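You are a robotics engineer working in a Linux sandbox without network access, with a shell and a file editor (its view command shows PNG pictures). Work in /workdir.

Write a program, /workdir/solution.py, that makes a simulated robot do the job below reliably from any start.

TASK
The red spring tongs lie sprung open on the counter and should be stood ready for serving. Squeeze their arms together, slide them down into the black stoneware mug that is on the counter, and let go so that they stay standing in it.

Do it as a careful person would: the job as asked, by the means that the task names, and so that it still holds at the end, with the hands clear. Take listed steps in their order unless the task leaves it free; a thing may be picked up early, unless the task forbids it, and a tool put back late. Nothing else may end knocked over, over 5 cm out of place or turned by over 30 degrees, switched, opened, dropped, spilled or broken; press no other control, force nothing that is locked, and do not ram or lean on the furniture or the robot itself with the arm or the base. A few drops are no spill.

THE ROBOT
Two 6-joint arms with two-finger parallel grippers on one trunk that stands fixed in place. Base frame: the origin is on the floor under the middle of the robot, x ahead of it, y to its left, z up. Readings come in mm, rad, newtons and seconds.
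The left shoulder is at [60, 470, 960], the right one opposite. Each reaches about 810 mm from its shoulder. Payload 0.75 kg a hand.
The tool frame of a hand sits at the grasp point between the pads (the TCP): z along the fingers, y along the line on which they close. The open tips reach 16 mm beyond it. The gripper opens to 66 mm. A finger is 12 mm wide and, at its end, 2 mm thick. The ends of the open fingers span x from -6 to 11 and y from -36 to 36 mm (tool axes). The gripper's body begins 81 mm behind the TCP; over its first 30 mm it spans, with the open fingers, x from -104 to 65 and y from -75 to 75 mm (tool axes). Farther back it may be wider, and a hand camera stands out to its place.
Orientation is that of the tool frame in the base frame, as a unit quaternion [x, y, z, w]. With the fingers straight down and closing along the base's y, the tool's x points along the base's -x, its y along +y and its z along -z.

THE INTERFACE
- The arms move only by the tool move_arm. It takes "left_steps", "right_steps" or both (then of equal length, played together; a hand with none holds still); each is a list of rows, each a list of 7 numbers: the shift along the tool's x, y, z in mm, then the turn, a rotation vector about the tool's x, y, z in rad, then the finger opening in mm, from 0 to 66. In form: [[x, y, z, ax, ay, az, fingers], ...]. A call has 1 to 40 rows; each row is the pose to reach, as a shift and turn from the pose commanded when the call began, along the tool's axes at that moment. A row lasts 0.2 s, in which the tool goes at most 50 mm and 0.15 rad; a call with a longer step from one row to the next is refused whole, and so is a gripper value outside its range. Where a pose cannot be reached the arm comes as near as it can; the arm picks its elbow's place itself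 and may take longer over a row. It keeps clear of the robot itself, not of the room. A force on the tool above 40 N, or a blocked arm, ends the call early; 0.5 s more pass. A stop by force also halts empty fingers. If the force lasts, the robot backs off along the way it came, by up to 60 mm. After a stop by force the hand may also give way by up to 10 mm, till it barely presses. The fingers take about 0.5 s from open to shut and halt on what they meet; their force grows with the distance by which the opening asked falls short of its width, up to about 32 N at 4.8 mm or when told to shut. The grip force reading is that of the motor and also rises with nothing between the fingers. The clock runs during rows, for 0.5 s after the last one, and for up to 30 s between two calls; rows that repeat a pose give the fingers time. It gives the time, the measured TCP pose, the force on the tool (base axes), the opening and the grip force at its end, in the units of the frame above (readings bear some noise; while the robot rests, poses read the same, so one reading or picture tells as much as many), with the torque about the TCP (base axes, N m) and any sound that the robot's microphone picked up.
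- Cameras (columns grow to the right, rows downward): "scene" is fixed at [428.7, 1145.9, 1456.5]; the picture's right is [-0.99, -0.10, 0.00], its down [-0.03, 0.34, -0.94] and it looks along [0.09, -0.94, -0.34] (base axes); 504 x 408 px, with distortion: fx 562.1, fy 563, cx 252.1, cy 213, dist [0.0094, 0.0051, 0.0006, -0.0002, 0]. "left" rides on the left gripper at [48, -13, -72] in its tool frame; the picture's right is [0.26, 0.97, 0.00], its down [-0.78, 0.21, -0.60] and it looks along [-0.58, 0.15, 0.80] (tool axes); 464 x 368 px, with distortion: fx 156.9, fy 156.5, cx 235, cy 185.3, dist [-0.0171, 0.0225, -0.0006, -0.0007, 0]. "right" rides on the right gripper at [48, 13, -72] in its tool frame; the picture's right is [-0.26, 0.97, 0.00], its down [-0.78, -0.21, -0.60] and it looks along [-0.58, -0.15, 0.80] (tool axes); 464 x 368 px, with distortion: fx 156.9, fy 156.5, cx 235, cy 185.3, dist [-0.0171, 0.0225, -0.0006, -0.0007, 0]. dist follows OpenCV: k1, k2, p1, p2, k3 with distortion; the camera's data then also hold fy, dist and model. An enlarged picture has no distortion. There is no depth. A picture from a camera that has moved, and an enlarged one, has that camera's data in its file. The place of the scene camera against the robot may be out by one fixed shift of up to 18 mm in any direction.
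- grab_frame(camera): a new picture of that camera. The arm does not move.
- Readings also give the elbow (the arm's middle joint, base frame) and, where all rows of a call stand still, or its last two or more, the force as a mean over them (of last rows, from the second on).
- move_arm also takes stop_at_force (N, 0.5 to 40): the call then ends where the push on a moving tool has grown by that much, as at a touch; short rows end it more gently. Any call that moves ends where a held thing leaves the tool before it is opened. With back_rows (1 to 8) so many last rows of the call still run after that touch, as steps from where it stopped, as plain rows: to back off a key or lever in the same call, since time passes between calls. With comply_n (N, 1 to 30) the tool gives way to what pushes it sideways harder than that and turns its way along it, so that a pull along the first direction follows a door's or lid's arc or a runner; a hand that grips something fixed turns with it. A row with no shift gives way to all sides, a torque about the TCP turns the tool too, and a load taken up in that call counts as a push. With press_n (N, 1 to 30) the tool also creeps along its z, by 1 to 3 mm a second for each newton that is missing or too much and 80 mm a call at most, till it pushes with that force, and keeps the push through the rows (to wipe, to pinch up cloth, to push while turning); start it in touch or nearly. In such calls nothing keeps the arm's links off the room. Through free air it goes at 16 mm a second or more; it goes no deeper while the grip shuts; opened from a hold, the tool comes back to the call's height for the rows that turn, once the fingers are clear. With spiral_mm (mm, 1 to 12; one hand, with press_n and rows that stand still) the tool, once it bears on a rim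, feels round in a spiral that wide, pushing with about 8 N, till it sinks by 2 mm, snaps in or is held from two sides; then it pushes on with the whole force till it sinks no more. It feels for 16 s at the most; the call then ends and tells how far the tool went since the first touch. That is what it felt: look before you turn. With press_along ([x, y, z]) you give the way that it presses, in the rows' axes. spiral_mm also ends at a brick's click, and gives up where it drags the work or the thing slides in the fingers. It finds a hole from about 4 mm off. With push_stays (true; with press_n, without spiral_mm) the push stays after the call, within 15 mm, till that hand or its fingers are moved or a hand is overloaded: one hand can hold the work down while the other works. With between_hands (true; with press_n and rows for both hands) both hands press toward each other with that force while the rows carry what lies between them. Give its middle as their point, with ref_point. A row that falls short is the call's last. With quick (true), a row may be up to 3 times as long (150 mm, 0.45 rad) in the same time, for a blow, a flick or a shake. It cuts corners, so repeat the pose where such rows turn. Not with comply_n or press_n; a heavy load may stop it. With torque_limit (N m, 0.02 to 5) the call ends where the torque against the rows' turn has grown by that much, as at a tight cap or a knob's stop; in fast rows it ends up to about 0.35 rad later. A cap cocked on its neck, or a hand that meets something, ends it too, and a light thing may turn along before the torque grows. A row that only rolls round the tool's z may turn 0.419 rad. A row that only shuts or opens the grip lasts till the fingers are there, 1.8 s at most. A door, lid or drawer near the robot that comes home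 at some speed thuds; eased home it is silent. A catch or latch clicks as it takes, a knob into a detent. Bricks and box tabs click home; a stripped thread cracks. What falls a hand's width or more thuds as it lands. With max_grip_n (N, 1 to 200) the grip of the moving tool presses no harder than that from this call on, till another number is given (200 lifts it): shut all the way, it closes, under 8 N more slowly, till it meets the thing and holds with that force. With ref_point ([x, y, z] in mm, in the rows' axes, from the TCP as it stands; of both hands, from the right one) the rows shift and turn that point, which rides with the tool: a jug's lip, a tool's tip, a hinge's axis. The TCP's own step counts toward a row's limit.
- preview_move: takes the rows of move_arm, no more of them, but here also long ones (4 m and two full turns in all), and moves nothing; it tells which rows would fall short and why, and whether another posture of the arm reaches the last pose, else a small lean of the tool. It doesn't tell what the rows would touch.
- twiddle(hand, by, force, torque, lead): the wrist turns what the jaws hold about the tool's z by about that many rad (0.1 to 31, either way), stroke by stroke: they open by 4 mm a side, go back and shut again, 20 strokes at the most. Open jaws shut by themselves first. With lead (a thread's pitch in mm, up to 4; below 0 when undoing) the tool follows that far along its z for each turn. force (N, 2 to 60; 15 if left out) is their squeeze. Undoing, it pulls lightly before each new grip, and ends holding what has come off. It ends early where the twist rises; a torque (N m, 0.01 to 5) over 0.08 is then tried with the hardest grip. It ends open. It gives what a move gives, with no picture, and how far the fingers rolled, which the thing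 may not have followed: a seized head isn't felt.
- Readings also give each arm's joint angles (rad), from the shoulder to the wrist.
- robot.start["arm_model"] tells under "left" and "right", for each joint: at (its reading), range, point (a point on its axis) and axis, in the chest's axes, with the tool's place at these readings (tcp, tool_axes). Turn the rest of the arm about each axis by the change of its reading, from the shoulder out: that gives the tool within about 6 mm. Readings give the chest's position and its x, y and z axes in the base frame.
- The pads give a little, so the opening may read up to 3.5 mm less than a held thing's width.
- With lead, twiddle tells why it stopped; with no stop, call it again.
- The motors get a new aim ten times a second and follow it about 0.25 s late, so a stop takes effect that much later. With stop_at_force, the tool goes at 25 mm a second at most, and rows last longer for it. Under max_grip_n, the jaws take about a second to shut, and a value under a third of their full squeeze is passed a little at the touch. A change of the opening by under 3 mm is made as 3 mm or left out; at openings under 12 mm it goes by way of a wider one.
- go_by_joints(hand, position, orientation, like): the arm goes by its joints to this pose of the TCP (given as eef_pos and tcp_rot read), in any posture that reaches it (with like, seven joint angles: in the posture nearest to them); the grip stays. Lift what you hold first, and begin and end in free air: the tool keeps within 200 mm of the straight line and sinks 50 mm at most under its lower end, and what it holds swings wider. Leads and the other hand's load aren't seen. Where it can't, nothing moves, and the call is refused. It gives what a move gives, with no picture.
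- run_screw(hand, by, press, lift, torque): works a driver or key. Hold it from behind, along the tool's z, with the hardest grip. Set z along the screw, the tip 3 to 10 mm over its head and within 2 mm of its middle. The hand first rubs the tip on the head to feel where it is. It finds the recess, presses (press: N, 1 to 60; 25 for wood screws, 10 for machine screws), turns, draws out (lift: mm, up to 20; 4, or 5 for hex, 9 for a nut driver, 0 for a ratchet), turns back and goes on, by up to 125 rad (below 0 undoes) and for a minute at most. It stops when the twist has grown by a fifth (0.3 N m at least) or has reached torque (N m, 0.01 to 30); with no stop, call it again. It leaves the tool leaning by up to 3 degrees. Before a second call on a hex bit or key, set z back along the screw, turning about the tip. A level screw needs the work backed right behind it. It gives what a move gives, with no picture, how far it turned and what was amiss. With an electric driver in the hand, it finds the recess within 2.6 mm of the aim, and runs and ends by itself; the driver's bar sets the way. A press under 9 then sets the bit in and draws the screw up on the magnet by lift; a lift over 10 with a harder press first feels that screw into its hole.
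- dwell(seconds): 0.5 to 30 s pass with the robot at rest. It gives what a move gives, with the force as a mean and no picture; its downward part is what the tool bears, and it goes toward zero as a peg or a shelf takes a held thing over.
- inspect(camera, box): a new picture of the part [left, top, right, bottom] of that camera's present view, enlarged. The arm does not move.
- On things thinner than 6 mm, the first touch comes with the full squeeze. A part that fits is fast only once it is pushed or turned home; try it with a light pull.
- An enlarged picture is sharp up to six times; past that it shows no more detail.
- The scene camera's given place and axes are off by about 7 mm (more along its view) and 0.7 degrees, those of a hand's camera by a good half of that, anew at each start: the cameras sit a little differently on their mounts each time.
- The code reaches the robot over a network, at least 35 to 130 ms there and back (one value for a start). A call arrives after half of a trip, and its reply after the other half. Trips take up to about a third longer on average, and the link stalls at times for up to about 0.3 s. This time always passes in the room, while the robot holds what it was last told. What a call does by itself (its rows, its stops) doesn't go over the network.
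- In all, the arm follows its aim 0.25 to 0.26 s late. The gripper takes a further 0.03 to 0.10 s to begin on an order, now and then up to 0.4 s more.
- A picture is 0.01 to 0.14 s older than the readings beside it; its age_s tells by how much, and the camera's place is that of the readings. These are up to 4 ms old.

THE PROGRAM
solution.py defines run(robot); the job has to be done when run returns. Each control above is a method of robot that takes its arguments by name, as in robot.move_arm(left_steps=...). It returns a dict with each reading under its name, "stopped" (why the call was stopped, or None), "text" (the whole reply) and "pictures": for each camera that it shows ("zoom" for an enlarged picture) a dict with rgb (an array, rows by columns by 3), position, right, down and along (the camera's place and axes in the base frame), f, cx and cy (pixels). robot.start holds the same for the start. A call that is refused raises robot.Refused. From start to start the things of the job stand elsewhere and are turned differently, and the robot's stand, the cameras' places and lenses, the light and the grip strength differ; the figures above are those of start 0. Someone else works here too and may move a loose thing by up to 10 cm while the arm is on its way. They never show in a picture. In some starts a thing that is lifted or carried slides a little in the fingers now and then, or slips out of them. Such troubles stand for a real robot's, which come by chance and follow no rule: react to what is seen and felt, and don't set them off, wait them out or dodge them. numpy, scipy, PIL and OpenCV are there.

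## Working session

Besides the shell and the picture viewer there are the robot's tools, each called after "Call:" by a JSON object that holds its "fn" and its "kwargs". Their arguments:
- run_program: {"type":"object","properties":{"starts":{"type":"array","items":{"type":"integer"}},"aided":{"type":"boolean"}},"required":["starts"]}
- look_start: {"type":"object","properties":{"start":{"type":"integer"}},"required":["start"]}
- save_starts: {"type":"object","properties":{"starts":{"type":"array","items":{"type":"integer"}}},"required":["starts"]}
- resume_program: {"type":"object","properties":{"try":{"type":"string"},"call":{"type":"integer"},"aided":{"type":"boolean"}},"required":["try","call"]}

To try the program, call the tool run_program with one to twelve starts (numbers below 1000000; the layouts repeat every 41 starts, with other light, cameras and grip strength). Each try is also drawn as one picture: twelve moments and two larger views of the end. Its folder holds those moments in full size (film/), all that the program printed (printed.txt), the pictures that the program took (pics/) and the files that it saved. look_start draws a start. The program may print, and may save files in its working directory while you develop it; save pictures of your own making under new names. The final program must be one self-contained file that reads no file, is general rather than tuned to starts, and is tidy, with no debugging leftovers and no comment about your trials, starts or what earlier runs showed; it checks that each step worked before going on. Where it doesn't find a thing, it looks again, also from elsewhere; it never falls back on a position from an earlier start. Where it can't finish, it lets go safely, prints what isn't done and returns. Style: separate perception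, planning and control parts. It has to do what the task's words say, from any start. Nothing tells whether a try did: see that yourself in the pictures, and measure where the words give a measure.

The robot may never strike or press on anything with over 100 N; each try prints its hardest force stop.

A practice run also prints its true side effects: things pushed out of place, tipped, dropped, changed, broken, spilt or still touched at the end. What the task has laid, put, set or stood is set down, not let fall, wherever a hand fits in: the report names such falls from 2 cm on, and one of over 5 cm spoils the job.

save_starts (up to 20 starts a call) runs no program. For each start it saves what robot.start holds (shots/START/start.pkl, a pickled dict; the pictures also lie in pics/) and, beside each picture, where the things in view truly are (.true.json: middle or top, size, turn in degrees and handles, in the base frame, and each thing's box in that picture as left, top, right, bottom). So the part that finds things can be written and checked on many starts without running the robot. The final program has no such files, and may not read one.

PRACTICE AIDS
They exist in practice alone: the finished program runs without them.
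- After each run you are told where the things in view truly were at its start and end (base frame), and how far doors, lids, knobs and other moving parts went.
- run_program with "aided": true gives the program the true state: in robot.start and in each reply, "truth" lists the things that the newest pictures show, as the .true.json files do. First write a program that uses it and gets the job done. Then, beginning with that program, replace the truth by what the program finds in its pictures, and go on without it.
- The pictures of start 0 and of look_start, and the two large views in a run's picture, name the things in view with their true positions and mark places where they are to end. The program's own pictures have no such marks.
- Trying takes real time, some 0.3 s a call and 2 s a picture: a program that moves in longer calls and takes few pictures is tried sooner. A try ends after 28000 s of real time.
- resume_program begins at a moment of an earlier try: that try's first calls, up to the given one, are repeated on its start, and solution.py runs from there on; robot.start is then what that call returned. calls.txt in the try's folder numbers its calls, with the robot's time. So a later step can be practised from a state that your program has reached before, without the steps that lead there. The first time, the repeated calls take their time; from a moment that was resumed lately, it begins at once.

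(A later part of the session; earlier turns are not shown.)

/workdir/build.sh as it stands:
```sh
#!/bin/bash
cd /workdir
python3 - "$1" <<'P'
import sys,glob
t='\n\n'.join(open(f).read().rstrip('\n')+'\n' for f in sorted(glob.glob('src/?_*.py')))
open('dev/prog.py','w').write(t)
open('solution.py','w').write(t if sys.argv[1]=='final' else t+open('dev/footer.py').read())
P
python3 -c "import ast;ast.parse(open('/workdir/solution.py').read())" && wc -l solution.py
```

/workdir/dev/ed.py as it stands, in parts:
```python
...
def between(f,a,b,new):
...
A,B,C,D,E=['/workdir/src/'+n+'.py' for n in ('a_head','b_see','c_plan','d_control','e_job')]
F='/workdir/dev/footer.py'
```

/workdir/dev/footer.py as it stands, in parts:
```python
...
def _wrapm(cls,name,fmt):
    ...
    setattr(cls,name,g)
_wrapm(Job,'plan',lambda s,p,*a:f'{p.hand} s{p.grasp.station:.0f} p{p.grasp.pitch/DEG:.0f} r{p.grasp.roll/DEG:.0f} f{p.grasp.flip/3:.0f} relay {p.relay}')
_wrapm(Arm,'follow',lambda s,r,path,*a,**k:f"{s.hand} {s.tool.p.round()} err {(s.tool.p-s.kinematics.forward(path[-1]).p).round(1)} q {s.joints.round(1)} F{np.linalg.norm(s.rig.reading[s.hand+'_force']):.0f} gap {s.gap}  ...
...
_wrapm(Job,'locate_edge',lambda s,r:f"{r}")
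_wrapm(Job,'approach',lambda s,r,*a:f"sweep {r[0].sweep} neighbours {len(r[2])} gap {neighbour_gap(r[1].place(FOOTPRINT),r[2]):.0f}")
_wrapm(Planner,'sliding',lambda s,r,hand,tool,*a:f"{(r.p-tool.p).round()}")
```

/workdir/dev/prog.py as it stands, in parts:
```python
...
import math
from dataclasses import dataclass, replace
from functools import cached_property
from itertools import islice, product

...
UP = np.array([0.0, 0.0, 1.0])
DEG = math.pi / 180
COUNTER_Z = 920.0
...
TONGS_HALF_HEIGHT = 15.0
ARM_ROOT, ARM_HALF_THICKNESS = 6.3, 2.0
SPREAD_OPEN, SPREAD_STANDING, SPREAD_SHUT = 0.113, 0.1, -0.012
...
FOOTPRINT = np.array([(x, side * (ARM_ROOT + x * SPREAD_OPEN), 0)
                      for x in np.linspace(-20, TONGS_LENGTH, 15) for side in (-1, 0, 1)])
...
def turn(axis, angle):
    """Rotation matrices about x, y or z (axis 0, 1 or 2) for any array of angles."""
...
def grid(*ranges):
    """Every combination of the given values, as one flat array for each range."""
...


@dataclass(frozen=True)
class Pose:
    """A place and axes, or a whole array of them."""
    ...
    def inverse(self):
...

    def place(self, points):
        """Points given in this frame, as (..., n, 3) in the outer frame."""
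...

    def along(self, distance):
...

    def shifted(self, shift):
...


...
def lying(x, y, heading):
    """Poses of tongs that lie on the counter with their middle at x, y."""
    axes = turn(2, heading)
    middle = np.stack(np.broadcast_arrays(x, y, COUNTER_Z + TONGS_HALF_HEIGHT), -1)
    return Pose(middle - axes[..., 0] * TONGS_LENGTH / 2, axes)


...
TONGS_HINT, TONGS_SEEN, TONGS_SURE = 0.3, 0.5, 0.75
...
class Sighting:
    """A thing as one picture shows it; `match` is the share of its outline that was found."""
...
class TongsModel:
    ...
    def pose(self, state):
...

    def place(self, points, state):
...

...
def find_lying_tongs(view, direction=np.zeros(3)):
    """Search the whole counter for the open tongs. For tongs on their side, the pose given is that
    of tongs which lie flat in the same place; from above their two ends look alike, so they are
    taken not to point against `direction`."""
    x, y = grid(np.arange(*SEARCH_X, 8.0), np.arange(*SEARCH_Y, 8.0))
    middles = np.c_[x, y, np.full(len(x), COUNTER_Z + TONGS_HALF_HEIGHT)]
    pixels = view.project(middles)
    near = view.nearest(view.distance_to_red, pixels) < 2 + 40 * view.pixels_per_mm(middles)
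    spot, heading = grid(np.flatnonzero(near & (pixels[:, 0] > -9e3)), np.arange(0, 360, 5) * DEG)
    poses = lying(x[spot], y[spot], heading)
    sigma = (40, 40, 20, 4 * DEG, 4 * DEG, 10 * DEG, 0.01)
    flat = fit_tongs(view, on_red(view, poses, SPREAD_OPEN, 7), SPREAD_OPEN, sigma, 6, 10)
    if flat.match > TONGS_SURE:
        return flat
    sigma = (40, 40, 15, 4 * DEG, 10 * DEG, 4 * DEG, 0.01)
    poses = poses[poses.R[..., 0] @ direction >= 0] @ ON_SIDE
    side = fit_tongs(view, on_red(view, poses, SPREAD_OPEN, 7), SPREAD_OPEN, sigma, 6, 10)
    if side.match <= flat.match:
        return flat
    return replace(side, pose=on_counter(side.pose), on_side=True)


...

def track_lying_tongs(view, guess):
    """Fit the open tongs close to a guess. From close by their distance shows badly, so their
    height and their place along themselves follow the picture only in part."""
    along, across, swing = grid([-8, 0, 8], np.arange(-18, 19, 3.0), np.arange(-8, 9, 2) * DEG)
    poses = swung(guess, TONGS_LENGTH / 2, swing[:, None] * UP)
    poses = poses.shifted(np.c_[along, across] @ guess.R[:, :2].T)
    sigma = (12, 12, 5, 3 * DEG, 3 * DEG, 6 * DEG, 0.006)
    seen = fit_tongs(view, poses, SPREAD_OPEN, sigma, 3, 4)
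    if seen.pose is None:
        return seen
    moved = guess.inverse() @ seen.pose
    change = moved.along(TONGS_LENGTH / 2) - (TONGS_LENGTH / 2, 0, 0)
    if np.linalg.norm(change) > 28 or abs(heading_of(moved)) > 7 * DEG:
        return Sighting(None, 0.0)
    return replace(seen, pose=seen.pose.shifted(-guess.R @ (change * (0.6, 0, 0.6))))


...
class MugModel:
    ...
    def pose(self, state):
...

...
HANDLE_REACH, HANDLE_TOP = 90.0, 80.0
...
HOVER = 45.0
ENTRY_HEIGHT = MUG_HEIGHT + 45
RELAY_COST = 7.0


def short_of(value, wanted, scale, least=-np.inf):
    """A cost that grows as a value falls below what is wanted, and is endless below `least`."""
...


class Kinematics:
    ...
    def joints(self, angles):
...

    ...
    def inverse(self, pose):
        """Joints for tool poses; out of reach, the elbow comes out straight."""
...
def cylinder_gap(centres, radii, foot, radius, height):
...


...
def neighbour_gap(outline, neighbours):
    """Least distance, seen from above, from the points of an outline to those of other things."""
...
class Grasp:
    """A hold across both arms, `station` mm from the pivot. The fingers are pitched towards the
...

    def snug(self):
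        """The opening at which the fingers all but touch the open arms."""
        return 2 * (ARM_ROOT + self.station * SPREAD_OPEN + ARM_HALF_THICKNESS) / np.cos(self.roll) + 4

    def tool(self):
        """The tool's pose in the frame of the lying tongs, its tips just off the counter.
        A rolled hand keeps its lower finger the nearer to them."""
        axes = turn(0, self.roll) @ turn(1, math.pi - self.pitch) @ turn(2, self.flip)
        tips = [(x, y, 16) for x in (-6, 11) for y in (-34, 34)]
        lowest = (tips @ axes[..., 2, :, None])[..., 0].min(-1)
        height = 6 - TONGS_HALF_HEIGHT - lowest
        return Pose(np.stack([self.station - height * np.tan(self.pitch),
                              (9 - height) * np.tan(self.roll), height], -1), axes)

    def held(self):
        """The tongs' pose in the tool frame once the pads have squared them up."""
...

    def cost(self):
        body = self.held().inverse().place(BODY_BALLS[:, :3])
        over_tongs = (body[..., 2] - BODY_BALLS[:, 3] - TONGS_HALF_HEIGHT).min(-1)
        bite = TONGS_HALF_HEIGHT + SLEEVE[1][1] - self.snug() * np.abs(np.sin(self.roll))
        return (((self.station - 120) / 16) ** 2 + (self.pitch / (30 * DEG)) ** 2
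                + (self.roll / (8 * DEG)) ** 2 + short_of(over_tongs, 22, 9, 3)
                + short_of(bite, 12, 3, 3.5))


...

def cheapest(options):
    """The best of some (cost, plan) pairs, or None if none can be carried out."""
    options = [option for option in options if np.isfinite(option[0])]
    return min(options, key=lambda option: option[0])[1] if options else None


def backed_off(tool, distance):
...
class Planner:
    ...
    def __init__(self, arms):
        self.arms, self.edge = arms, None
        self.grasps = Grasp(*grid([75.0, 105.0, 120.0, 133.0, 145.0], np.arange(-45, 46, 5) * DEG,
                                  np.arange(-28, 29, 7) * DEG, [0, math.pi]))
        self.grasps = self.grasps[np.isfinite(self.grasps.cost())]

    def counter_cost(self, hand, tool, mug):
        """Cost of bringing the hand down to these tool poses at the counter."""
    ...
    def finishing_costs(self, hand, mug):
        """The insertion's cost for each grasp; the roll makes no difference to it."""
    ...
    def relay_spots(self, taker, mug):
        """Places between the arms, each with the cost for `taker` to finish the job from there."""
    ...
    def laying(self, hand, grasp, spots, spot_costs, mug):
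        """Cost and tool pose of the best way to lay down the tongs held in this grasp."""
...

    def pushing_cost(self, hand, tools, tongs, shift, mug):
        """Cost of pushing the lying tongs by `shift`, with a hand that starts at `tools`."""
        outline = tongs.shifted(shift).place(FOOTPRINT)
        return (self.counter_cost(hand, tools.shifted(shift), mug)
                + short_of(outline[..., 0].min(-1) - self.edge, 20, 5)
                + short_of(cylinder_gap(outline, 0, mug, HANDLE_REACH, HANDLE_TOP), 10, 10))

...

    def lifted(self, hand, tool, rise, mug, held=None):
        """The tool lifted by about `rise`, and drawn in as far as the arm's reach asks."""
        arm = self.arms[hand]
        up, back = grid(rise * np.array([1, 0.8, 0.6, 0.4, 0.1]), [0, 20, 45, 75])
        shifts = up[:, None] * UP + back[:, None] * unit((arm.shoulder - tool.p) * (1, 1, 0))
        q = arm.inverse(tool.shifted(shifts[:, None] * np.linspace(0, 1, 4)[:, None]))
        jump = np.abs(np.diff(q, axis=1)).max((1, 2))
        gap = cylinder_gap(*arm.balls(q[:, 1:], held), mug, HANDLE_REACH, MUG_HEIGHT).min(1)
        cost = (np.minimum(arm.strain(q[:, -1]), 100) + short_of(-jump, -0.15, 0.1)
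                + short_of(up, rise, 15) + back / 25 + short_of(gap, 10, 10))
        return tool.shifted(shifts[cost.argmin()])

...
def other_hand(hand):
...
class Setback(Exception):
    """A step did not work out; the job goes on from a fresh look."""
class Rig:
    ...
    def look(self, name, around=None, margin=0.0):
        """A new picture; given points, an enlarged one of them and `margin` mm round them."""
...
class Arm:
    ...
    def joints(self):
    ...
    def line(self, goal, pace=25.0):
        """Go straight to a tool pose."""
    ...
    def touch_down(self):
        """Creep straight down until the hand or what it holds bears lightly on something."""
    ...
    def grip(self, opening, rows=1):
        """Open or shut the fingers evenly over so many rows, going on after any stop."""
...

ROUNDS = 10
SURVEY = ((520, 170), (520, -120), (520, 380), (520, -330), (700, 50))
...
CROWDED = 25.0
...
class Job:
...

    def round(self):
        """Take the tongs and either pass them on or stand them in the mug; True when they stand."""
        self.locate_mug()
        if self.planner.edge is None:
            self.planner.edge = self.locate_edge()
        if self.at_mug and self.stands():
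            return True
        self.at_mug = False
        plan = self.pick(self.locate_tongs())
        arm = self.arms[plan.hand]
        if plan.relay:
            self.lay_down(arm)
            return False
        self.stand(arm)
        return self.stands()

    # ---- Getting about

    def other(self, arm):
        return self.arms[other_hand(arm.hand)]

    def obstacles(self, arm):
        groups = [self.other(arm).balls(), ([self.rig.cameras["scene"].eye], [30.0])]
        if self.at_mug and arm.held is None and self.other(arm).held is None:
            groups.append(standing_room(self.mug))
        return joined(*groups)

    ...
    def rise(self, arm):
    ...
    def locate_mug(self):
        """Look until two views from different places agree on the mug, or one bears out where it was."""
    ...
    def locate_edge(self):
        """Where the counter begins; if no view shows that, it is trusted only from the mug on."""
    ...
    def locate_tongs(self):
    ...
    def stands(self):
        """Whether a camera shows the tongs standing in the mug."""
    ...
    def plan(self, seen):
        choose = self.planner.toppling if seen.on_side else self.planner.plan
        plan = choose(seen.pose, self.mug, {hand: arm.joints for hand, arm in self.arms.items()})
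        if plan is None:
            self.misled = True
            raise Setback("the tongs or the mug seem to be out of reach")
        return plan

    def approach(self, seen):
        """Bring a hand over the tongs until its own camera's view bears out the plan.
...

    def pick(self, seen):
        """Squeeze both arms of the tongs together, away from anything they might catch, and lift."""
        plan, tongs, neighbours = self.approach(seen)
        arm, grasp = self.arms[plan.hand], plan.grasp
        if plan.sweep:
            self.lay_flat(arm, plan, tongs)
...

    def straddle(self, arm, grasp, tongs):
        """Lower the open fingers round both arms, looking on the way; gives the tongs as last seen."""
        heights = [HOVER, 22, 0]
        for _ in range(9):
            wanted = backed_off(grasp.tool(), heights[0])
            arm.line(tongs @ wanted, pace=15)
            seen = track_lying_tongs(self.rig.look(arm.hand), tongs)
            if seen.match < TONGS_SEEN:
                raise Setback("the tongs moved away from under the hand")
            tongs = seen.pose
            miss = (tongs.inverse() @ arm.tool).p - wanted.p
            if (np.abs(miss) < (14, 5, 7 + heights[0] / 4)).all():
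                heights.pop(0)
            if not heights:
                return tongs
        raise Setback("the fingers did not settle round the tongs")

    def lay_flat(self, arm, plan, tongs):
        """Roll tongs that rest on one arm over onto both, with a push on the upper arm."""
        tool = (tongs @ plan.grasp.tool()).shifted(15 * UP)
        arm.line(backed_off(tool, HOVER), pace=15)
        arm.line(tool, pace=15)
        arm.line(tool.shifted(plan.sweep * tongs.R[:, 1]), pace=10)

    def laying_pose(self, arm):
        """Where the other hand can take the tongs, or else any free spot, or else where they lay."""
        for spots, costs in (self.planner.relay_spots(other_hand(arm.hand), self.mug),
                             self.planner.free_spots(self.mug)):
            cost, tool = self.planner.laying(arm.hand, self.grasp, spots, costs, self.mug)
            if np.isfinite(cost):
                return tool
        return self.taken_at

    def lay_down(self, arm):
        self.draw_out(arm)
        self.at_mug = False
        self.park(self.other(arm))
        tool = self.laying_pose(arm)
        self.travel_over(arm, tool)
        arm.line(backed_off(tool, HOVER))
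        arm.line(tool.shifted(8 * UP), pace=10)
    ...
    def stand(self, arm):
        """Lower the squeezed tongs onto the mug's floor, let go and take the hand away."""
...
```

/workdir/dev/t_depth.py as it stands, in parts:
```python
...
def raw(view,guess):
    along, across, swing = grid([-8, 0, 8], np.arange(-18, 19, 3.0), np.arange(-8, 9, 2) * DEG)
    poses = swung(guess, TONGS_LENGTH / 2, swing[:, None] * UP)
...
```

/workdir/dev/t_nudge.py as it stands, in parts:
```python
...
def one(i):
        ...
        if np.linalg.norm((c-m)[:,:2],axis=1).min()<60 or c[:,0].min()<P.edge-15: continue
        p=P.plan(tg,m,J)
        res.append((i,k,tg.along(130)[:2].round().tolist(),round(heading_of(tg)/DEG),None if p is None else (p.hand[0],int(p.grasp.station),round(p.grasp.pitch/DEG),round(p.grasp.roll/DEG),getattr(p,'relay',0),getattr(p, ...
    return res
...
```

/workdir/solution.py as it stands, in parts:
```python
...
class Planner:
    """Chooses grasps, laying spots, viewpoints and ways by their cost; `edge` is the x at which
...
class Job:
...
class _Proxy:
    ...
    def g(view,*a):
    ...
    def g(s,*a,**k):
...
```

```bash
cd /workdir; python3 - <<'P'
import sys; sys.path.insert(0,'/workdir/dev'); from ed import *
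between(B,'def track_lying_tongs','    along, across, swing = grid([-8','''def track_lying_tongs(view, guess, station):
    """Fit the open tongs close to a guess. From close by their distance shows badly, so their
    place along themselves follows the picture only in part, and the counter gives their height
    at `station`."""
''')
sub(B,'''    return replace(seen, pose=seen.pose.shifted(-guess.R @ (change * (0.6, 0, 0.6))))
''','''    pose = seen.pose.shifted(-0.6 * change[0] * guess.R[:, 0])
    return replace(seen, pose=pose.shifted(UP * (LYING_Z - pose.along(station)[2])))
''')
sub(A,"ARM_ROOT, ARM_HALF","LYING_Z = COUNTER_Z + TONGS_HALF_HEIGHT\nARM_ROOT, ARM_HALF")
sub(A,"np.broadcast_arrays(x, y, COUNTER_Z + TONGS_HALF_HEIGHT)","np.broadcast_arrays(x, y, LYING_Z)")
sub(B,"np.full(len(x), COUNTER_Z + TONGS_HALF_HEIGHT)","np.full(len(x), LYING_Z)")

# planner
between(C,'    def snug(self):','    def tool(self):','''    def width(self, spread):
        """The opening of the fingers across both arms at this spread."""
        return 2 * (ARM_ROOT + self.station * spread + ARM_HALF_THICKNESS) / np.cos(self.roll)

    def snug(self):
        """The opening at which the fingers all but touch the open arms."""
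        return self.width(SPREAD_OPEN) + 4

''')
sub(C,"    def cost(self):\n","    def cost(self, best_station=120):\n")
sub(C,"((self.station - 120) / 16) ** 2","((self.station - best_station) / 16) ** 2")
between(C,'@dataclass(frozen=True)\nclass Plan:','def cheapest','''class Step(Enum):
    STAND = "stand the tongs in the mug"
    RELAY = "lay them down for the other hand"
    DRAG = "drag them to where they can be taken"
    TOPPLE = "roll them off their side"


@dataclass(frozen=True)
class Plan:
    """What a hand is to do next with the lying tongs; `shift` is its move if it pushes them."""
    step: Step
    hand: str
    grasp: Grasp
    shift: np.ndarray = None


''')
sub(A,"from dataclasses import dataclass, replace\n","from dataclasses import dataclass, replace\nfrom enum import Enum\n")
sub(C,"[75.0, 105.0, 120.0, 133.0, 145.0]","[93.0, 105.0, 120.0, 133.0, 145.0]")
sub(C,"np.arange(-28, 29, 7) * DEG, [0, math.pi]))\n        self.grasps =","np.arange(-14, 15, 7) * DEG, [0, math.pi]))\n        self.grasps =")
sub(C,"RELAY_COST = 7.0\n","RELAY_COST = 7.0\nCOMPASS = turn(2, np.arange(0, 360, 30) * DEG)[..., 0]\n")
between(C,'    def pushing_cost(self','    def lifted(','''    def taking_cost(self, hand, tools, mug, joints):
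        """Cost of bringing the hand from its present joints down to these tool poses."""
        swing = np.abs(self.arms[hand].inverse(tools) - joints[hand]).max(-1)
        return self.counter_cost(hand, tools, mug) + swing

    def pushing_cost(self, hand, tools, tongs, shift, mug):
        """Cost of pushing the lying tongs by `shift`, with a hand that starts at `tools`."""
        outline = tongs.shifted(shift).place(FOOTPRINT)
        return (self.counter_cost(hand, tools.shifted(shift), mug)
                + short_of(outline[..., 0].min(-1) - self.edge, 20, 5)
                + short_of(cylinder_gap(outline, 0, mug, HANDLE_REACH, HANDLE_TOP), 10, 10))

    def plan(self, seen, mug, joints):
        """The next step with the tongs as they were seen, or None if there is none."""
        if seen.on_side:
            return self.toppling(seen.pose, mug, joints)
        return self.taking(seen.pose, mug, joints) or self.dragging(seen.pose, mug, joints)

    def taking(self, tongs, mug, joints):
        """The cheapest way to pick up the tongs and get them into the mug."""
        tools, options = tongs @ self.grasps.tool(), []
        for hand in self.arms:
            taking = self.taking_cost(hand, tools, mug, joints) + self.grasps.cost()
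            if not np.isfinite(taking).any():
                continue
            direct = taking + self.finishing_costs(hand, mug)
            options.append((direct.min(), Plan(Step.STAND, hand, self.grasps[direct.argmin()])))
            if direct.min() < taking.min() + RELAY_COST:
                continue
            spots, spot_costs = self.relay_spots(other_hand(hand), mug)
            for i in np.argsort(taking)[:24]:
                passing = self.laying(hand, self.grasps[i], spots, spot_costs, mug)[0]
                options.append((taking[i] + passing + RELAY_COST,
                                Plan(Step.RELAY, hand, self.grasps[i])))
        return cheapest(options)

    def dragging(self, tongs, mug, joints):
        """The cheapest way to drag the tongs by their narrow end to where they can be taken."""
        grasps = Grasp(*grid([35.0, 55.0, 80.0], np.arange(-45, 46, 15) * DEG,
                             np.arange(-35, 36, 7) * DEG, [0, math.pi]))
        shifts = np.vstack([60 * COMPASS, 110 * COMPASS])[:, None]
        tools, options = tongs @ grasps.tool(), []
        for hand in self.arms:
            later = self.counter_cost(hand, tongs.shifted(shifts) @ self.grasps.tool(), mug)
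            cost = (self.taking_cost(hand, tools, mug, joints) + grasps.cost(60)
                    + self.pushing_cost(hand, tools, tongs, shifts, mug)
                    + (later + self.grasps.cost()).min(1, keepdims=True)
                    + np.linalg.norm(shifts, axis=-1) / 50)
            way, grasp = np.unravel_index(cost.argmin(), cost.shape)
            if self.taking(tongs.shifted(shifts[way, 0]), mug, joints):
                options.append((cost.min(), Plan(Step.DRAG, hand, grasps[grasp], shifts[way, 0])))
        return cheapest(options)

    def toppling(self, tongs, mug, joints):
        """The cheapest way to roll the tongs off their side, pushing near their tips."""
        grasps = Grasp(*grid(np.arange(110, 221, 22.0), np.arange(-45, 46, 15) * DEG, [0.0],
                             [0, math.pi]))
        tools, options = tongs @ grasps.tool(), []
        for hand, shift in product(self.arms, np.outer([-65, 65], tongs.R[:, 1])):
            cost = (self.taking_cost(hand, tools, mug, joints) - grasps.station / 30
                    + self.pushing_cost(hand, tools, tongs, shift, mug))
            options.append((cost.min(), Plan(Step.TOPPLE, hand, grasps[cost.argmin()], shift)))
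        return cheapest(options)

    def sidestep(self, hand, tool, tongs, mug, neighbours):
        """The shift that takes the lying tongs' tips away from what they might catch as they shut."""
        shifts = COMPASS[:, None] * np.array([[22], [45]])
        gaps = neighbour_gap(tongs.shifted(shifts).place(FOOTPRINT), neighbours)
        cost = (self.pushing_cost(hand, tool, tongs, shifts, mug) + short_of(gaps, 40, 3)).sum(1)
        return shifts[cost.argmin(), -1] * np.isfinite(cost.min())

''')

# job
between(E,'    def round(self):','    # ---- Getting about','''    def round(self):
        """Look, and carry out the next step with the tongs; True when they stand in the mug."""
        self.locate_mug()
        if self.planner.edge is None:
            self.planner.edge = self.locate_edge()
        if self.at_mug and self.stands():
            return True
        self.at_mug = False
        plan, tongs, neighbours = self.approach(self.locate_tongs())
        arm = self.arms[plan.hand]
        print(f"The {plan.hand} hand is to {plan.step.value}.")
        if plan.step is Step.TOPPLE:
            self.topple(arm, plan, tongs)
        elif plan.step is Step.DRAG:
            self.straddle(arm, plan.grasp, tongs)
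            self.drag(arm, plan.grasp, plan.shift)
        elif plan.step is Step.RELAY:
            self.pick(arm, plan.grasp, tongs, neighbours)
            self.lay_down(arm)
        else:
            self.pick(arm, plan.grasp, tongs, neighbours)
            self.stand(arm)
            return self.stands()
        return False

''')
sub(E,'''        choose = self.planner.toppling if seen.on_side else self.planner.plan
        plan = choose(seen.pose, self.mug, {hand: arm.joints for hand, arm in self.arms.items()})
''','''        plan = self.planner.plan(seen, self.mug, {hand: arm.joints for hand, arm in self.arms.items()})
''')
between(E,'    def pick(self, seen):','    def laying_pose','''    def straddle(self, arm, grasp, tongs):
        """Lower the fingers round both arms, looking on the way; gives the tongs as last seen."""
        heights = [HOVER, 22, 0]
        for _ in range(9):
            wanted = backed_off(grasp.tool(), heights[0])
            arm.line(tongs @ wanted, pace=15)
            seen = track_lying_tongs(self.rig.look(arm.hand), tongs, grasp.station)
            if seen.match < TONGS_SEEN:
                raise Setback("the tongs moved away from under the hand")
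            tongs = seen.pose
            miss = (tongs.inverse() @ arm.tool).p - wanted.p
            if (np.abs(miss) < (14, 5, 7 + heights[0] / 4)).all():
                heights.pop(0)
            if not heights:
                arm.grip(grasp.snug())
                arm.touch_down()
                return tongs
        raise Setback("the fingers did not settle round the tongs")

    def drag(self, arm, grasp, shift):
        """Pinch the tongs lightly, so that their tips stay apart, and slide them over the counter."""
        arm.grip(grasp.width(0.75 * SPREAD_OPEN) - 3)
        arm.line(arm.tool.shifted(shift + 3 * UP), pace=10)

    def topple(self, arm, plan, tongs):
        """Roll tongs that rest on one arm over onto both, with a push on the upper arm."""
        tool = (tongs @ plan.grasp.tool()).shifted(15 * UP)
        arm.line(backed_off(tool, HOVER), pace=15)
        arm.line(tool, pace=15)
        arm.line(tool.shifted(plan.shift), pace=10)

    def pick(self, arm, grasp, tongs, neighbours):
        """Squeeze both arms of the tongs together, away from anything they might catch, and lift."""
        tongs = self.straddle(arm, grasp, tongs)
        if neighbour_gap(tongs.place(FOOTPRINT), neighbours) < CROWDED:
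            self.drag(arm, grasp, self.planner.sidestep(arm.hand, arm.tool, tongs, self.mug, neighbours))
        arm.grip(0)
        if not arm.squeezing:
            raise Setback("the fingers did not close on both arms of the tongs")
        self.grasp, self.taken_at, arm.held = grasp, arm.tool, grasp.held()
        self.rise(arm)

''')
sub(E,"ROUNDS = 10","ROUNDS = 14")
sub(F,"relay {p.relay}","{p.step.name} {None if p.shift is None else p.shift.round()}")
sub(F,'sweep {r[0].sweep} ','')
sub(F,'''_wrapm(Planner,'sliding',lambda s,r,hand,tool,*a:f"{(r.p-tool.p).round()}")''','''_wrapm(Planner,'sidestep',lambda s,r,*a:f"{r.round()}")''')
sub('/workdir/dev/t_nudge.py',"p=P.plan(tg,m,J)","t0=time.process_time(); p=P.plan(Sighting(tg,1),m,J); t0=round(time.process_time()-t0,1)")
sub('/workdir/dev/t_nudge.py',"getattr(p,'relay',0),getattr(p,'sweep',None))","p.step.name,None if p.shift is None else p.shift[:2].round().tolist(),t0)")
P
./build.sh dev; cd dev; OMP_NUM_THREADS=1 python3 t_nudge.py 1
```

```text
1823 solution.py
unmoved 27 [((0, 105), 6), ((0, 120), 12), ((7, 105), 3), ((7, 120), 3), ((14, 105), 1), ((14, 120), 2)]
nudged 246 [((0, 93), 1), ((0, 105), 47), ((0, 120), 101), ((0, 133), 4), ((7, 35), 3), ((7, 93), 5), ((7, 105), 17), ((7, 120), 18), ((7, 133), 5), ((14, 93), 7), ((14, 105), 13), ((14, 120), 12), ((14, 133), 3), ((21, 55), 8), ((28, 55), 1), ((35, 35), 1)]
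(0, 7, [690.0, 184.0], -71, ('l', 93, 35, 14, 'RELAY', None, 0.5))
(2, 1, [631.0, 216.0], -109, ('l', 55, 0, 21, 'DRAG', [-95.0, 55.0], 0.3))
(2, 5, [689.0, 232.0], -91, ('l', 55, 30, 21, 'DRAG', [-95.0, 55.0], 0.5))
(2, 7, [654.0, 247.0], -114, ('l', 55, -15, 21, 'DRAG', [-95.0, 55.0], 0.3))
(2, 8, [683.0, 307.0], -117, ('l', 55, -30, 21, 'DRAG', [-95.0, 55.0], 0.3))
(3, 3, [492.0, -151.0], 15, ('r', 93, 25, -14, 'STAND', None, 0.1))
(5, 3, [509.0, 106.0], 31, ('r', 93, 35, 14, 'STAND', None, 0.6))
(5, 7, [553.0, 68.0], 50, ('r', 93, 35, -7, 'STAND', None, 0.1))
(5, 9, [549.0, 79.0], 18, ('r', 93, 35, 14, 'STAND', None, 0.6))
(5, 10, [515.0, 95.0], 41, ('r', 93, 35, 7, 'STAND', None, 0.6))
(8, 5, [437.0, 122.0], 70, ('r', 93, 30, -7, 'STAND', None, 0.8))
(9, 8, [468.0, -178.0], 59, ('r', 93, 25, -14, 'STAND', None, 0.1))
(11, 7, [622.0, 135.0], -135, ('l', 55, -30, 28, 'DRAG', [-95.0, 55.0], 0.7))
(12, 1, [685.0, 132.0], -61, ('l', 93, 35, 14, 'RELAY', None, 0.6))
(12, 4, [711.0, 97.0], -7, ('l', 35, 30, -7, 'DRAG', [-95.0, 55.0], 0.7))
(12, 5, [745.0, 178.0], -53, ('l', 35, 30, 7, 'DRAG', [-95.0, 55.0], 0.7))
(12, 6, [705.0, 93.0], -9, ('l', 35, 30, -7, 'DRAG', [-95.0, 55.0], 0.6))
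(12, 7, [721.0, 230.0], -50, ('l', 93, 35, 7, 'RELAY', None, 0.5))
(12, 8, [673.0, 122.0], -64, ('l', 93, 35, 7, 'RELAY', None, 0.5))
(16, 1, [684.0, 184.0], -102, ('l', 35, 0, 35, 'DRAG', [-110.0, 0.0], 0.6))
(16, 7, [600.0, 126.0], -126, ('l', 55, -15, 21, 'DRAG', [-95.0, 55.0], 0.6))
(17, 9, [651.0, 307.0], 77, ('l', 93, -20, -14, 'RELAY', None, 0.5))
(22, 3, [691.0, 117.0], -27, ('l', 93, 35, 0, 'STAND', None, 0.3))
(22, 8, [665.0, 131.0], 34, ('l', 55, 30, -21, 'DRAG', [-95.0, 55.0], 0.3))
(25, 9, [467.0, 2.0], -146, ('l', 55, -15, 21, 'DRAG', [55.0, 95.0], 1.2))
(26, 8, [639.0, 202.0], -124, ('l', 55, -30, 21, 'DRAG', [-95.0, 55.0], 0.3))
```

Call:
{"fn": "resume_program", "kwargs": {"try": "027_start57", "call": 14, "aided": true}}

```text
start 57: the program ran to its end; ended at 215 s after 97 calls; force stops 0; side effects: none; picture: runs/028_start57/film.png
truly, at the start (base frame, mm): tongs middle [605.0, 211.0, 935.0], turned -103.0 degrees; fat mug top [499.0, -175.0, 924.0], turned -8.0 degrees; stoneware mug middle [516.0, -178.0, 966.0], turned -8.0 degrees; coffee drawer middle [536.0, 602.0, 747.0], slid to 0.0 (shut 0.0, open 420.0); pod drawer middle [744.0, 693.0, 1194.0], slid to 0.0 (shut 0.0, open 85.0)
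truly, at the end (base frame, mm): tongs middle [494.0, -184.0, 1059.0], turned 39.0 degrees; fat mug top [499.0, -175.0, 924.0], turned -8.0 degrees; left front burner knob middle [430.0, -725.0, 935.0], turned to 0.0 degrees (shut 0.0, open 240.0); stoneware mug middle [516.0, -178.0, 966.0], turned -8.0 degrees; left back burner knob middle [540.0, -725.0, 935.0], turned to 0.0 degrees (shut 0.0, open 240.0)
truly, parts that move: coffee drawer slides from 0 (shut) to 420 (open) mm: 0 at the start, 0 to 0 on the way, 0 at the end; pod drawer slides from 0 (shut) to 85 (open) mm: 0 at the start, 0 to 0 on the way, 0 at the end; left front burner knob turns from 0 (shut) to 240 (open) degrees: 0 at the start, 0 to 0 on the way, 0 at the end; left back burner knob turns from 0 (shut) to 240 (open) degrees: 0 at the start, 0 to 0 on the way, 0 at the end; top cutlery drawer slides from 0 (shut) to 420 (open) mm: 0 at the start, 0 to 0 on the way, 0 at the end
The left hand is to drag them to where they can be taken.
The left hand is to lay them down for the other hand.
The right hand is to stand the tongs in the mug.
Done: the tongs stand in the mug.
```

```bash
cd /workdir; grep -v -E "find_mug" runs/028_start57/events.txt | head -48 | cut -c1-150; cat > dev/inject_drag.py <<'P'

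# ---- dev only: make the first step a drag with a rolled hand
_plan0=Planner.plan; _sd={'done':False}; _drag0=Job.drag; _cost0=Grasp.cost
def _plan(s,seen,mug,joints):
    if _sd['done']: return _plan0(s,seen,mug,joints)
    Grasp.cost=lambda g,b=120:_cost0(g,b)+(0 if b==120 else 30*(np.abs(g.roll)<20*DEG))
    return s.dragging(seen.pose,mug,joints) or _plan0(s,seen,mug,joints)
def _drag(s,*a):
    _sd['done']=True; return _drag0(s,*a)
Planner.plan=_plan; Job.drag=_drag
P
./build.sh dev; cat dev/inject_drag.py >> solution.py
```

```text
[5] follow left [ 395.  253. 1183.] err [ 0.8  0.4 -1.4] q [-0.5 -0.1  1.3 -0.2  1.5  0.1] F15 gap 65.9 t29.2
[9] follow left [ 296.  470. 1182.] err [-4.  -0.1  2.4] q [-0.  -0.6  1.7 -0.   1.6  0. ] F11 gap 65.9 t33.7
[10] follow right [ 394. -202. 1184.] err [ 0.6  0.8 -0.9] q [ 0.6 -0.   1.2  0.1  1.5 -0. ] F20 gap 65.9 t37.2
[14] locate_edge 338.0
[15] find_lying_tongs scene grab 0.86 [602. 154. 945.] dir [-0.44 -0.9   0.  ] sp 0.109 err [  2. -13.  10.] 0.4s
[15] plan left s55 p0 r21 f0 DRAG [-95.  55.   0.]
[16] follow right [ 296. -470. 1184.] err [-3.7 -0.3  4.5] q [ 0.  -0.6  1.7 -0.   1.6  0. ] F16 gap 65.9 t42.8
[17] follow left [ 566.  218. 1064.] err [ 4.4 -0.1 -5.6] q [-0.5  0.5  0.8 -0.   1.4  1.6] F21 gap 65.9 t49.6
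[18] find_lying_tongs left grab 0.85 [597. 169. 932.] dir [-0.45 -0.89  0.01] sp 0.111 err [-3.  2. -3.] 0.5s
[18] plan left s55 p0 r21 f0 DRAG [-95.  55.   0.]
[18] approach neighbours 0 gap inf
[19] follow left [596. 213. 989.] err [-0.9  0.5 -3.7] q [-0.4  0.6  0.9 -0.   1.2  1.6] F10 gap 65.9 t53.0
[20] track_lying_tongs left grab 0.78 [597. 169. 935.] dir [-0.45 -0.89  0.  ] sp 0.111 err [-3.  2.  0.] 0.1s
[21] follow left [604. 208. 976.] err [-0.2 -0.4  2.5] q [-0.4  0.7  0.9 -0.   1.2  1.6] F8 gap 65.9 t54.6
[22] track_lying_tongs left grab 0.73 [597. 170. 935.] dir [-0.45 -0.89  0.01] sp 0.109 err [-3.  3.  0.] 0.1s
[23] follow left [611. 206. 952.] err [ 0.1 -0.2 -0.6] q [-0.4  0.7  1.  -0.   1.1  1.6] F7 gap 65.9 t56.2
[24] track_lying_tongs left grab 0.72 [597. 170. 935.] dir [-0.45 -0.89  0.01] sp 0.109 err [-3.  3.  0.] 0.1s
[25] grip left gap 35.1 0.4
[26] touch_down [612. 206. 943.] F[ 7. -3. 10.] t60.9
[27] STOP stopped in row 2 (left hand): the held thing left the tool; the commanded pose is now the measured one
[28] grip left gap 24.4 7.2
[29] follow left [516. 260. 950.] err [-0.3 -1.4  6. ] q [-0.4  0.3  1.6 -0.   0.8  1.6] F18 gap 23.7 t67.2
[30] grip left gap 65.9 0.1
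[31] follow left [500. 268. 995.] err [ 0.8 -1.1  3.1] q [-0.4  0.2  1.6 -0.   0.9  1.6] F8 gap 65.9 t71.8
[32] follow left [ 501.  268. 1045.] err [ 0.3  0.4 -0.4] q [-0.4  0.2  1.5 -0.   1.1  1.6] F8 gap 65.9 t73.2
[33] follow left [ 295.  471. 1186.] err [-5.3  0.5  5.5] q [ 0.  -0.6  1.7 -0.   1.6  0. ] F10 gap 65.9 t79.9
[35] find_lying_tongs scene grab 0.83 [510. 181. 931.] dir [-0.3  -0.95  0.02] sp 0.114 err [  1. -36.  -4.] 0.5s
[35] plan left s120 p-5 r7 f0 RELAY None
[36] follow left [ 463.  179. 1058.] err [ 3.7 -0.3 -7.5] q [-0.7  0.5  0.9  0.1  1.7  1.2] F22 gap 65.9 t87.9
[37] find_lying_tongs left grab 0.94 [505. 221. 935.] dir [-0.31 -0.95  0.01] sp 0.106 err [-4.  4.  0.] 0.2s
[37] plan left s120 p-15 r7 f0 RELAY None
[37] approach neighbours 0 gap inf
[38] follow left [488. 183. 990.] err [-0.5  0.  -1. ] q [-0.7  0.6  1.   0.3  1.6  1.2] F4 gap 65.9 t90.8
[39] track_lying_tongs left grab 0.91 [505. 220. 935.] dir [-0.3  -0.95 -0.01] sp 0.109 err [-4.  3.  0.] 0.0s
[40] follow left [493. 186. 969.] err [0.4 0.2 0.8] q [-0.7  0.6  1.   0.3  1.6  1.2] F7 gap 65.9 t92.4
[41] track_lying_tongs left grab 0.86 [505. 219. 936.] dir [-0.3  -0.95 -0.03] sp 0.111 err [-4.  2.  1.] 0.0s
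[42] follow left [497. 192. 946.] err [ 0.9  1.6 -1.2] q [-0.7  0.6  1.   0.3  1.5  1.2] F5 gap 65.9 t93.9
[43] track_lying_tongs left grab 0.80 [504. 217. 936.] dir [-0.29 -0.95 -0.05] sp 0.115 err [-5.  0.  1.] 0.1s
[44] grip left gap 48.1 0.2
[45] touch_down [497. 191. 938.] F[  9. -10.  18.] t98.6
[46] grip left gap 11.1 33.0
[47] follow left [ 481.  199. 1034.] err [  0.1  -2.5 -10.9] q [-0.7  0.6  0.9  0.3  1.8  1.2] F9 gap 11.1 t102.4
[49] follow left [ 390.   98. 1067.] err [-0.9  0.2  5.4] q [-0.8  0.4  1.  -0.2  1.6 -2.1] F5 gap 11.1 t114.2
[50] follow left [422.  65. 986.] err [ 0.6  1.6 -0.5] q [-0.8  0.6  1.  -0.2  1.4 -2.1] F22 gap 11.1 t116.0
[51] follow left [418.  52. 950.] err [-0.2 -0.4 -1. ] q [-0.8  0.6  1.  -0.2  1.4 -2.1] F6 gap 11.1 t118.0
[52] touch_down [418.  51. 939.] F[ 1.  0. 13.] t121.0
[53] grip left gap 65.9 0.0
[54] follow left [422.  63. 974.] err [ 1.2  0.1 -8.2] q [-0.8  0.6  1.  -0.2  1.4 -2.1] F10 gap 65.9 t126.5
1823 solution.py
```

Call:
{"fn": "run_program", "kwargs": {"starts": [84,94,67,99,52], "aided": true}}

```text
start 84: the program ran to its end; ended at 119 s after 67 calls; force stops 0; side effects: none; picture: runs/029_start84/film.png
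truly, at the start (base frame, mm): tongs middle [615.0, 273.0, 935.0], turned -123.0 degrees; stoneware mug middle [550.0, -92.0, 966.0], turned -79.0 degrees
truly, at the end (base frame, mm): tongs middle [520.0, -32.0, 1051.0], turned -68.0 degrees; fat mug top [547.0, -75.0, 924.0], turned -79.0 degrees; left front burner knob middle [480.0, -675.0, 935.0], turned to 0.0 degrees (shut 0.0, open 240.0); left back burner knob middle [590.0, -675.0, 935.0], turned to 0.0 degrees (shut 0.0, open 240.0); right front burner knob middle [480.0, -785.0, 935.0], turned to 0.0 degrees (shut 0.0, open 240.0)
truly, parts that move: left front burner knob turns from 0 (shut) to 240 (open) degrees: 0 at the start, 0 to 0 on the way, 0 at the end; right front burner knob turns from 0 (shut) to 240 (open) degrees: 0 at the start, 0 to 0 on the way, 0 at the end; coffee drawer slides from 0 (shut) to 420 (open) mm: 0 at the start, 0 to 0 on the way, 0 at the end; top cutlery drawer slides from 0 (shut) to 420 (open) mm: 0 at the start, 0 to 0 on the way, 0 at the end; left back burner knob turns from 0 (shut) to 240 (open) degrees: 0 at the start, 0 to 0 on the way, 0 at the end
The left hand is to drag them to where they can be taken.
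Starting over: the tongs moved away from under the hand.
The left hand is to drag them to where they can be taken.
The left hand is to stand the tongs in the mug.
Done: the tongs stand in the mug.

start 94: the program ran to its end; ended at 164 s after 88 calls; force stops 0; side effects: none; picture: runs/029_start94/film.png
truly, at the start (base frame, mm): tongs middle [671.0, 200.0, 935.0], turned -29.0 degrees; fat mug top [705.0, -159.0, 924.0], turned 136.0 degrees
truly, at the end (base frame, mm): tongs middle [676.0, -191.0, 1058.0], turned 35.0 degrees; fat mug top [705.0, -159.0, 924.0], turned 136.0 degrees; left front burner knob middle [480.0, -725.0, 935.0], turned to 0.0 degrees (shut 0.0, open 240.0)
truly, parts that move: left front burner knob turns from 0 (shut) to 240 (open) degrees: 0 at the start, 0 to 0 on the way, 0 at the end; top cutlery drawer slides from 0 (shut) to 420 (open) mm: 0 at the start, 0 to 0 on the way, 0 at the end; coffee drawer slides from 0 (shut) to 420 (open) mm: 0 at the start, 0 to 0 on the way, 0 at the end
The left hand is to drag them to where they can be taken.
The left hand is to lay them down for the other hand.
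The right hand is to stand the tongs in the mug.
Done: the tongs stand in the mug.

start 67: the program ran to its end; ended at 132 s after 76 calls; force stops 0; side effects: none; picture: runs/029_start67/film.png
truly, at the start (base frame, mm): tongs middle [593.0, 228.0, 935.0], turned -123.0 degrees; fat mug top [525.0, -31.0, 924.0], turned 136.0 degrees; stoneware mug middle [513.0, -19.0, 966.0], turned 136.0 degrees; coffee drawer middle [536.0, 703.0, 747.0], slid to 0.0 (shut 0.0, open 420.0)
truly, at the end (base frame, mm): tongs middle [511.0, -27.0, 1060.0], turned -29.0 degrees; fat mug top [525.0, -31.0, 924.0], turned 136.0 degrees; left front burner knob middle [430.0, -625.0, 935.0], turned to 0.0 degrees (shut 0.0, open 240.0); left back burner knob middle [540.0, -625.0, 935.0], turned to 0.0 degrees (shut 0.0, open 240.0); right front burner knob middle [430.0, -735.0, 935.0], turned to 0.0 degrees (shut 0.0, open 240.0); right back burner knob middle [540.0, -735.0, 935.0], turned to 0.0 degrees (shut 0.0, open 240.0)
truly, parts that move: coffee drawer slides from 0 (shut) to 420 (open) mm: 0 at the start, 0 to 0 on the way, 0 at the end; left front burner knob turns from 0 (shut) to 240 (open) degrees: 0 at the start, 0 to 0 on the way, 0 at the end; left back burner knob turns from 0 (shut) to 240 (open) degrees: 0 at the start, 0 to 0 on the way, 0 at the end; right front burner knob turns from 0 (shut) to 240 (open) degrees: 0 at the start, 0 to 0 on the way, 0 at the end; right back burner knob turns from 0 (shut) to 240 (open) degrees: 0 at the start, 0 to 0 on the way, 0 at the end; top cutlery drawer slides from 0 (shut) to 420 (open) mm: 0 at the start, 0 to 0 on the way, 0 at the end
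The left hand is to drag them to where they can be taken.
Starting over: the tongs moved away from under the hand.
The left hand is to drag them to where they can be taken.
The left hand is to stand the tongs in the mug.
Done: the tongs stand in the mug.

start 99: the program ran to its end; ended at 200 s after 99 calls; force stops 0; side effects: none; picture: runs/029_start99/film.png
truly, at the start (base frame, mm): tongs middle [554.0, 275.0, 935.0], turned 110.0 degrees; fat mug top [570.0, -41.0, 924.0], turned -5.0 degrees; stoneware mug middle [587.0, -43.0, 966.0], turned -5.0 degrees
truly, at the end (base frame, mm): tongs middle [548.0, -81.0, 1056.0], turned 47.0 degrees; fat mug top [570.0, -41.0, 924.0], turned -5.0 degrees; left front burner knob middle [430.0, -725.0, 935.0], turned to 0.0 degrees (shut 0.0, open 240.0); left back burner knob middle [540.0, -725.0, 935.0], turned to 0.0 degrees (shut 0.0, open 240.0)
truly, parts that move: left front burner knob turns from 0 (shut) to 240 (open) degrees: 0 at the start, 0 to 0 on the way, 0 at the end; left back burner knob turns from 0 (shut) to 240 (open) degrees: 0 at the start, 0 to 0 on the way, 0 at the end; top cutlery drawer slides from 0 (shut) to 420 (open) mm: 0 at the start, 0 to 0 on the way, 0 at the end; coffee drawer slides from 0 (shut) to 420 (open) mm: 0 at the start, 0 to 0 on the way, 0 at the end
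The left hand is to drag them to where they can be taken.
The left hand is to stand the tongs in the mug.
Starting over: this hand does not reach the mug.
The right hand is to stand the tongs in the mug.
Done: the tongs stand in the mug.

start 52: the program ran to its end; ended at 171 s after 84 calls; force stops 0; side effects: none; picture: runs/029_start52/film.png
truly, at the start (base frame, mm): tongs middle [583.0, 185.0, 935.0], turned -163.0 degrees; stoneware mug middle [516.0, -191.0, 966.0], turned -171.0 degrees; coffee drawer middle [536.0, 603.0, 747.0], slid to 0.0 (shut 0.0, open 420.0); pod drawer middle [744.0, 693.0, 1194.0], slid to 0.0 (shut 0.0, open 85.0)
truly, at the end (base frame, mm): tongs middle [526.0, -184.0, 1064.0], turned -58.0 degrees; fat mug top [533.0, -188.0, 924.0], turned -171.0 degrees; left front burner knob middle [430.0, -725.0, 935.0], turned to 0.0 degrees (shut 0.0, open 240.0); stoneware mug middle [516.0, -191.0, 966.0], turned -171.0 degrees; left back burner knob middle [540.0, -725.0, 935.0], turned to 0.0 degrees (shut 0.0, open 240.0)
truly, parts that move: coffee drawer slides from 0 (shut) to 420 (open) mm: 0 at the start, 0 to 0 on the way, 0 at the end; pod drawer slides from 0 (shut) to 85 (open) mm: 0 at the start, 0 to 0 on the way, 0 at the end; left front burner knob turns from 0 (shut) to 240 (open) degrees: 0 at the start, 0 to 0 on the way, 0 at the end; top cutlery drawer slides from 0 (shut) to 420 (open) mm: 0 at the start, 0 to 0 on the way, 0 at the end; left back burner knob turns from 0 (shut) to 240 (open) degrees: 0 at the start, 0 to 0 on the way, 0 at the end
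The left hand is to drag them to where they can be taken.
The left hand is to lay them down for the other hand.
The right hand is to stand the tongs in the mug.
Done: the tongs stand in the mug.
```

```bash
cd /workdir; grep -v -E "track_ly" runs/029_start99/events.txt | sed -n 14,62p | cut -c1-190; grep -h STOP runs/029*/events.txt | cut -c1-100
```

```text
[13] plan left s55 p-15 r-21 f1 DRAG [-52.  30.   0.]
[13] approach neighbours 0 gap inf
[14] follow left [572. 220. 992.] err [-1.2  0.3  0.2] q [-0.5  0.5  1.2  0.1  1.1  0.8] F8 gap 66.0 t19.2
[16] follow left [583. 217. 974.] err [-0.9  0.6 -2.3] q [-0.5  0.5  1.1  0.1  1.1  0.8] F22 gap 66.0 t20.7
[18] follow left [591. 212. 955.] err [ 0.8 -0.8 -0.4] q [-0.5  0.6  1.1  0.1  1.1  0.8] F22 gap 66.0 t22.1
[20] grip left gap 35.0 0.0
[21] touch_down [595. 211. 942.] F[-0. -0.  7.] t26.6
[22] STOP stopped in row 2 (left hand): the held thing left the tool; the commanded pose is now the measured one
[23] grip left gap 25.5 5.1
[24] follow left [540. 242. 943.] err [-2.3  1.8 -0.4] q [-0.5  0.4  1.5  0.1  0.9  0.8] F23 gap 25.2 t31.9
[25] grip left gap 65.3 0.1
[26] follow left [523. 246. 988.] err [-4.2 -4.4 -0.5] q [-0.5  0.3  1.5  0.1  0.9  0.8] F19 gap 66.0 t37.0
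[27] follow left [ 520.  245. 1043.] err [-2.8 -1.1 -2.4] q [-0.5  0.2  1.4  0.1  1.1  0.8] F9 gap 66.0 t38.6
[28] follow left [ 298.  471. 1188.] err [-2.7  1.1  7.7] q [ 0.  -0.6  1.7 -0.   1.6  0. ] F14 gap 66.0 t43.2
[29] find_mug scene grab 0.69 [568. -64. 934.] lean [0. 0.] err [ -2. -23.  14.] 0.4s
[30] find_mug scene insp 0.78 [565.  -5. 950.] lean [0. 1.] err [-5. 36. 30.] 0.1s
[31] find_lying_tongs scene grab 0.77 [536. 218. 927.] dir [-0.23  0.97 -0.05] sp 0.115 err [  4. -68.  -8.] 0.5s
[31] plan left s105 p0 r-7 f1 STAND None
[32] follow left [ 489.  248. 1057.] err [ 0.6 -1.  -8.9] q [-0.5  0.4  1.   0.1  1.6  0.8] F23 gap 66.0 t49.4
[33] find_lying_tongs left grab 0.92 [533. 287. 935.] dir [-0.23  0.97  0.01] sp 0.114 err [ 1.  1. -0.] 0.1s
[33] plan left s105 p0 r0 f1 STAND None
[34] follow left [ 513.  308. 1061.] err [ 0.2  2.4 -0.7] q [-0.3  0.5  0.9 -0.   1.8  1. ] F29 gap 66.0 t51.8
[35] find_lying_tongs left grab 0.91 [532. 286. 936.] dir [-0.24  0.97  0.03] sp 0.108 err [0. 0. 1.] 0.1s
[35] plan left s105 p0 r0 f1 STAND None
[35] approach neighbours 0 gap inf
[36] follow left [527. 293. 986.] err [-1.2 -2.1 -2.2] q [-0.4  0.5  1.1  0.   1.5  1. ] F7 gap 66.0 t54.3
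[38] follow left [530. 296. 963.] err [ 0.3 -0.1 -1. ] q [-0.4  0.5  1.1  0.   1.5  1. ] F4 gap 66.0 t55.7
[40] follow left [531. 297. 944.] err [0.2 0.1 1.5] q [-0.4  0.5  1.2  0.   1.4  1. ] F7 gap 66.0 t57.3
[42] grip left gap 43.9 0.1
[43] touch_down [532. 297. 936.] F[14. -6. 18.] t61.7
[44] grip left gap 11.6 24.2
[45] follow left [ 513.  304. 1034.] err [  0.6   0.3 -11.4] q [-0.4  0.5  1.   0.   1.7  1. ] F10 gap 11.2 t66.1
[46] follow left [ 548.  -40. 1213.] err [ 0.1 -0.9  1.7] q [-1.   0.6  0.8  1.5  0.5 -1.5] F15 gap 11.2 t73.6
[47] follow right [ 463. -200. 1213.] err [ 6.2  1.1 -8.6] q [ 0.4  0.1  1.   0.6  1.4 -0.6] F22 gap 66.0 t78.0
[48] find_mug right insp 0.89 [563. -53. 933.] lean [1. 0.] err [ -7. -12.  13.] 0.1s
[48] find_held_tongs right insp 0.62 [ 540.  -43. 1216.] dir [ 0.68 -0.41 -0.61] sp -0.012 err [ -4. -19.   5.] 0.3s
[48] corrected tips [  3.  -2. 139.] -> [ 90. -56. 182.] spin [-0. 48.  2.] misfit 7.8 from [[86.0, -59.0, 184.0]] true foot 177.0 tilt 143
[49] follow right [ 302. -149. 1204.] err [-0.8 -1.3  3.4] q [ 1.2 -0.3  1.7 -0.6  0.9  0.8] F16 gap 66.0 t82.2
[50] find_mug right insp 0.73 [550. -55. 922.] lean [2. 0.] err [-20. -14.   2.] 0.1s
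[50] find_held_tongs right insp 0.40 [ 564.  -29. 1211.] dir [ 0.6  -0.43 -0.67] sp -0.013 err [20. -4. -0.] 0.2s
[51] follow right [ 529. -256. 1176.] err [ 2.2 -0.3 -3.6] q [ 0.1  0.5  0.8  1.   1.7 -1.2] F22 gap 66.0 t87.8
[52] find_mug right insp 0.74 [574. -45. 930.] lean [-1. -2.] err [ 4. -4. 10.] 0.1s
[52] find_held_tongs right insp 0.66 [ 543.  -49. 1219.] dir [ 0.73 -0.3  -0.61] sp -0.014 err [ -1. -24.   8.] 0.2s
[52] corrected tips [  4.  -3. 139.] -> [ 85. -59. 188.] spin [ 0. 48.  4.] misfit 12.2 from [[86.0, -59.0, 184.0], [92.0, -47.0, 188.0]] true foot 177.0 tilt 143
[53] follow right [ 295. -469. 1188.] err [-4.8  0.9  7.6] q [-0.  -0.6  1.7  0.   1.6  0. ] F14 gap 66.0 t94.1
[54] follow left [ 365.   72. 1072.] err [-4.6 -0.9  5.8] q [-0.9  0.5  0.9  0.1  1.7  0.9] F3 gap 11.2 t102.6
[55] follow left [399.  38. 987.] err [ 1.8  0.4 -3.9] q [-0.9  0.7  0.8  0.1  1.6  0.9] F28 gap 11.2 t104.3
[56] follow left [402.  37. 956.] err [-0.9  0.6  1.6] q [-0.9  0.7  0.9  0.1  1.5  0.9] F9 gap 11.6 t106.1
[57] touch_down [402.  37. 936.] F[-6.  7.  2.] t109.0
[19] STOP stopped in row 3 (left hand): the held thing left the tool; the commanded pose is now the 
[20] STOP stopped in row 2 (left hand): the held thing left the tool; the commanded pose is now the 
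[28] STOP stopped in row 2 (left hand): the held thing left the tool; the commanded pose is now the 
[22] STOP stopped in row 2 (left hand): the held thing left the tool; the commanded pose is now the 
```

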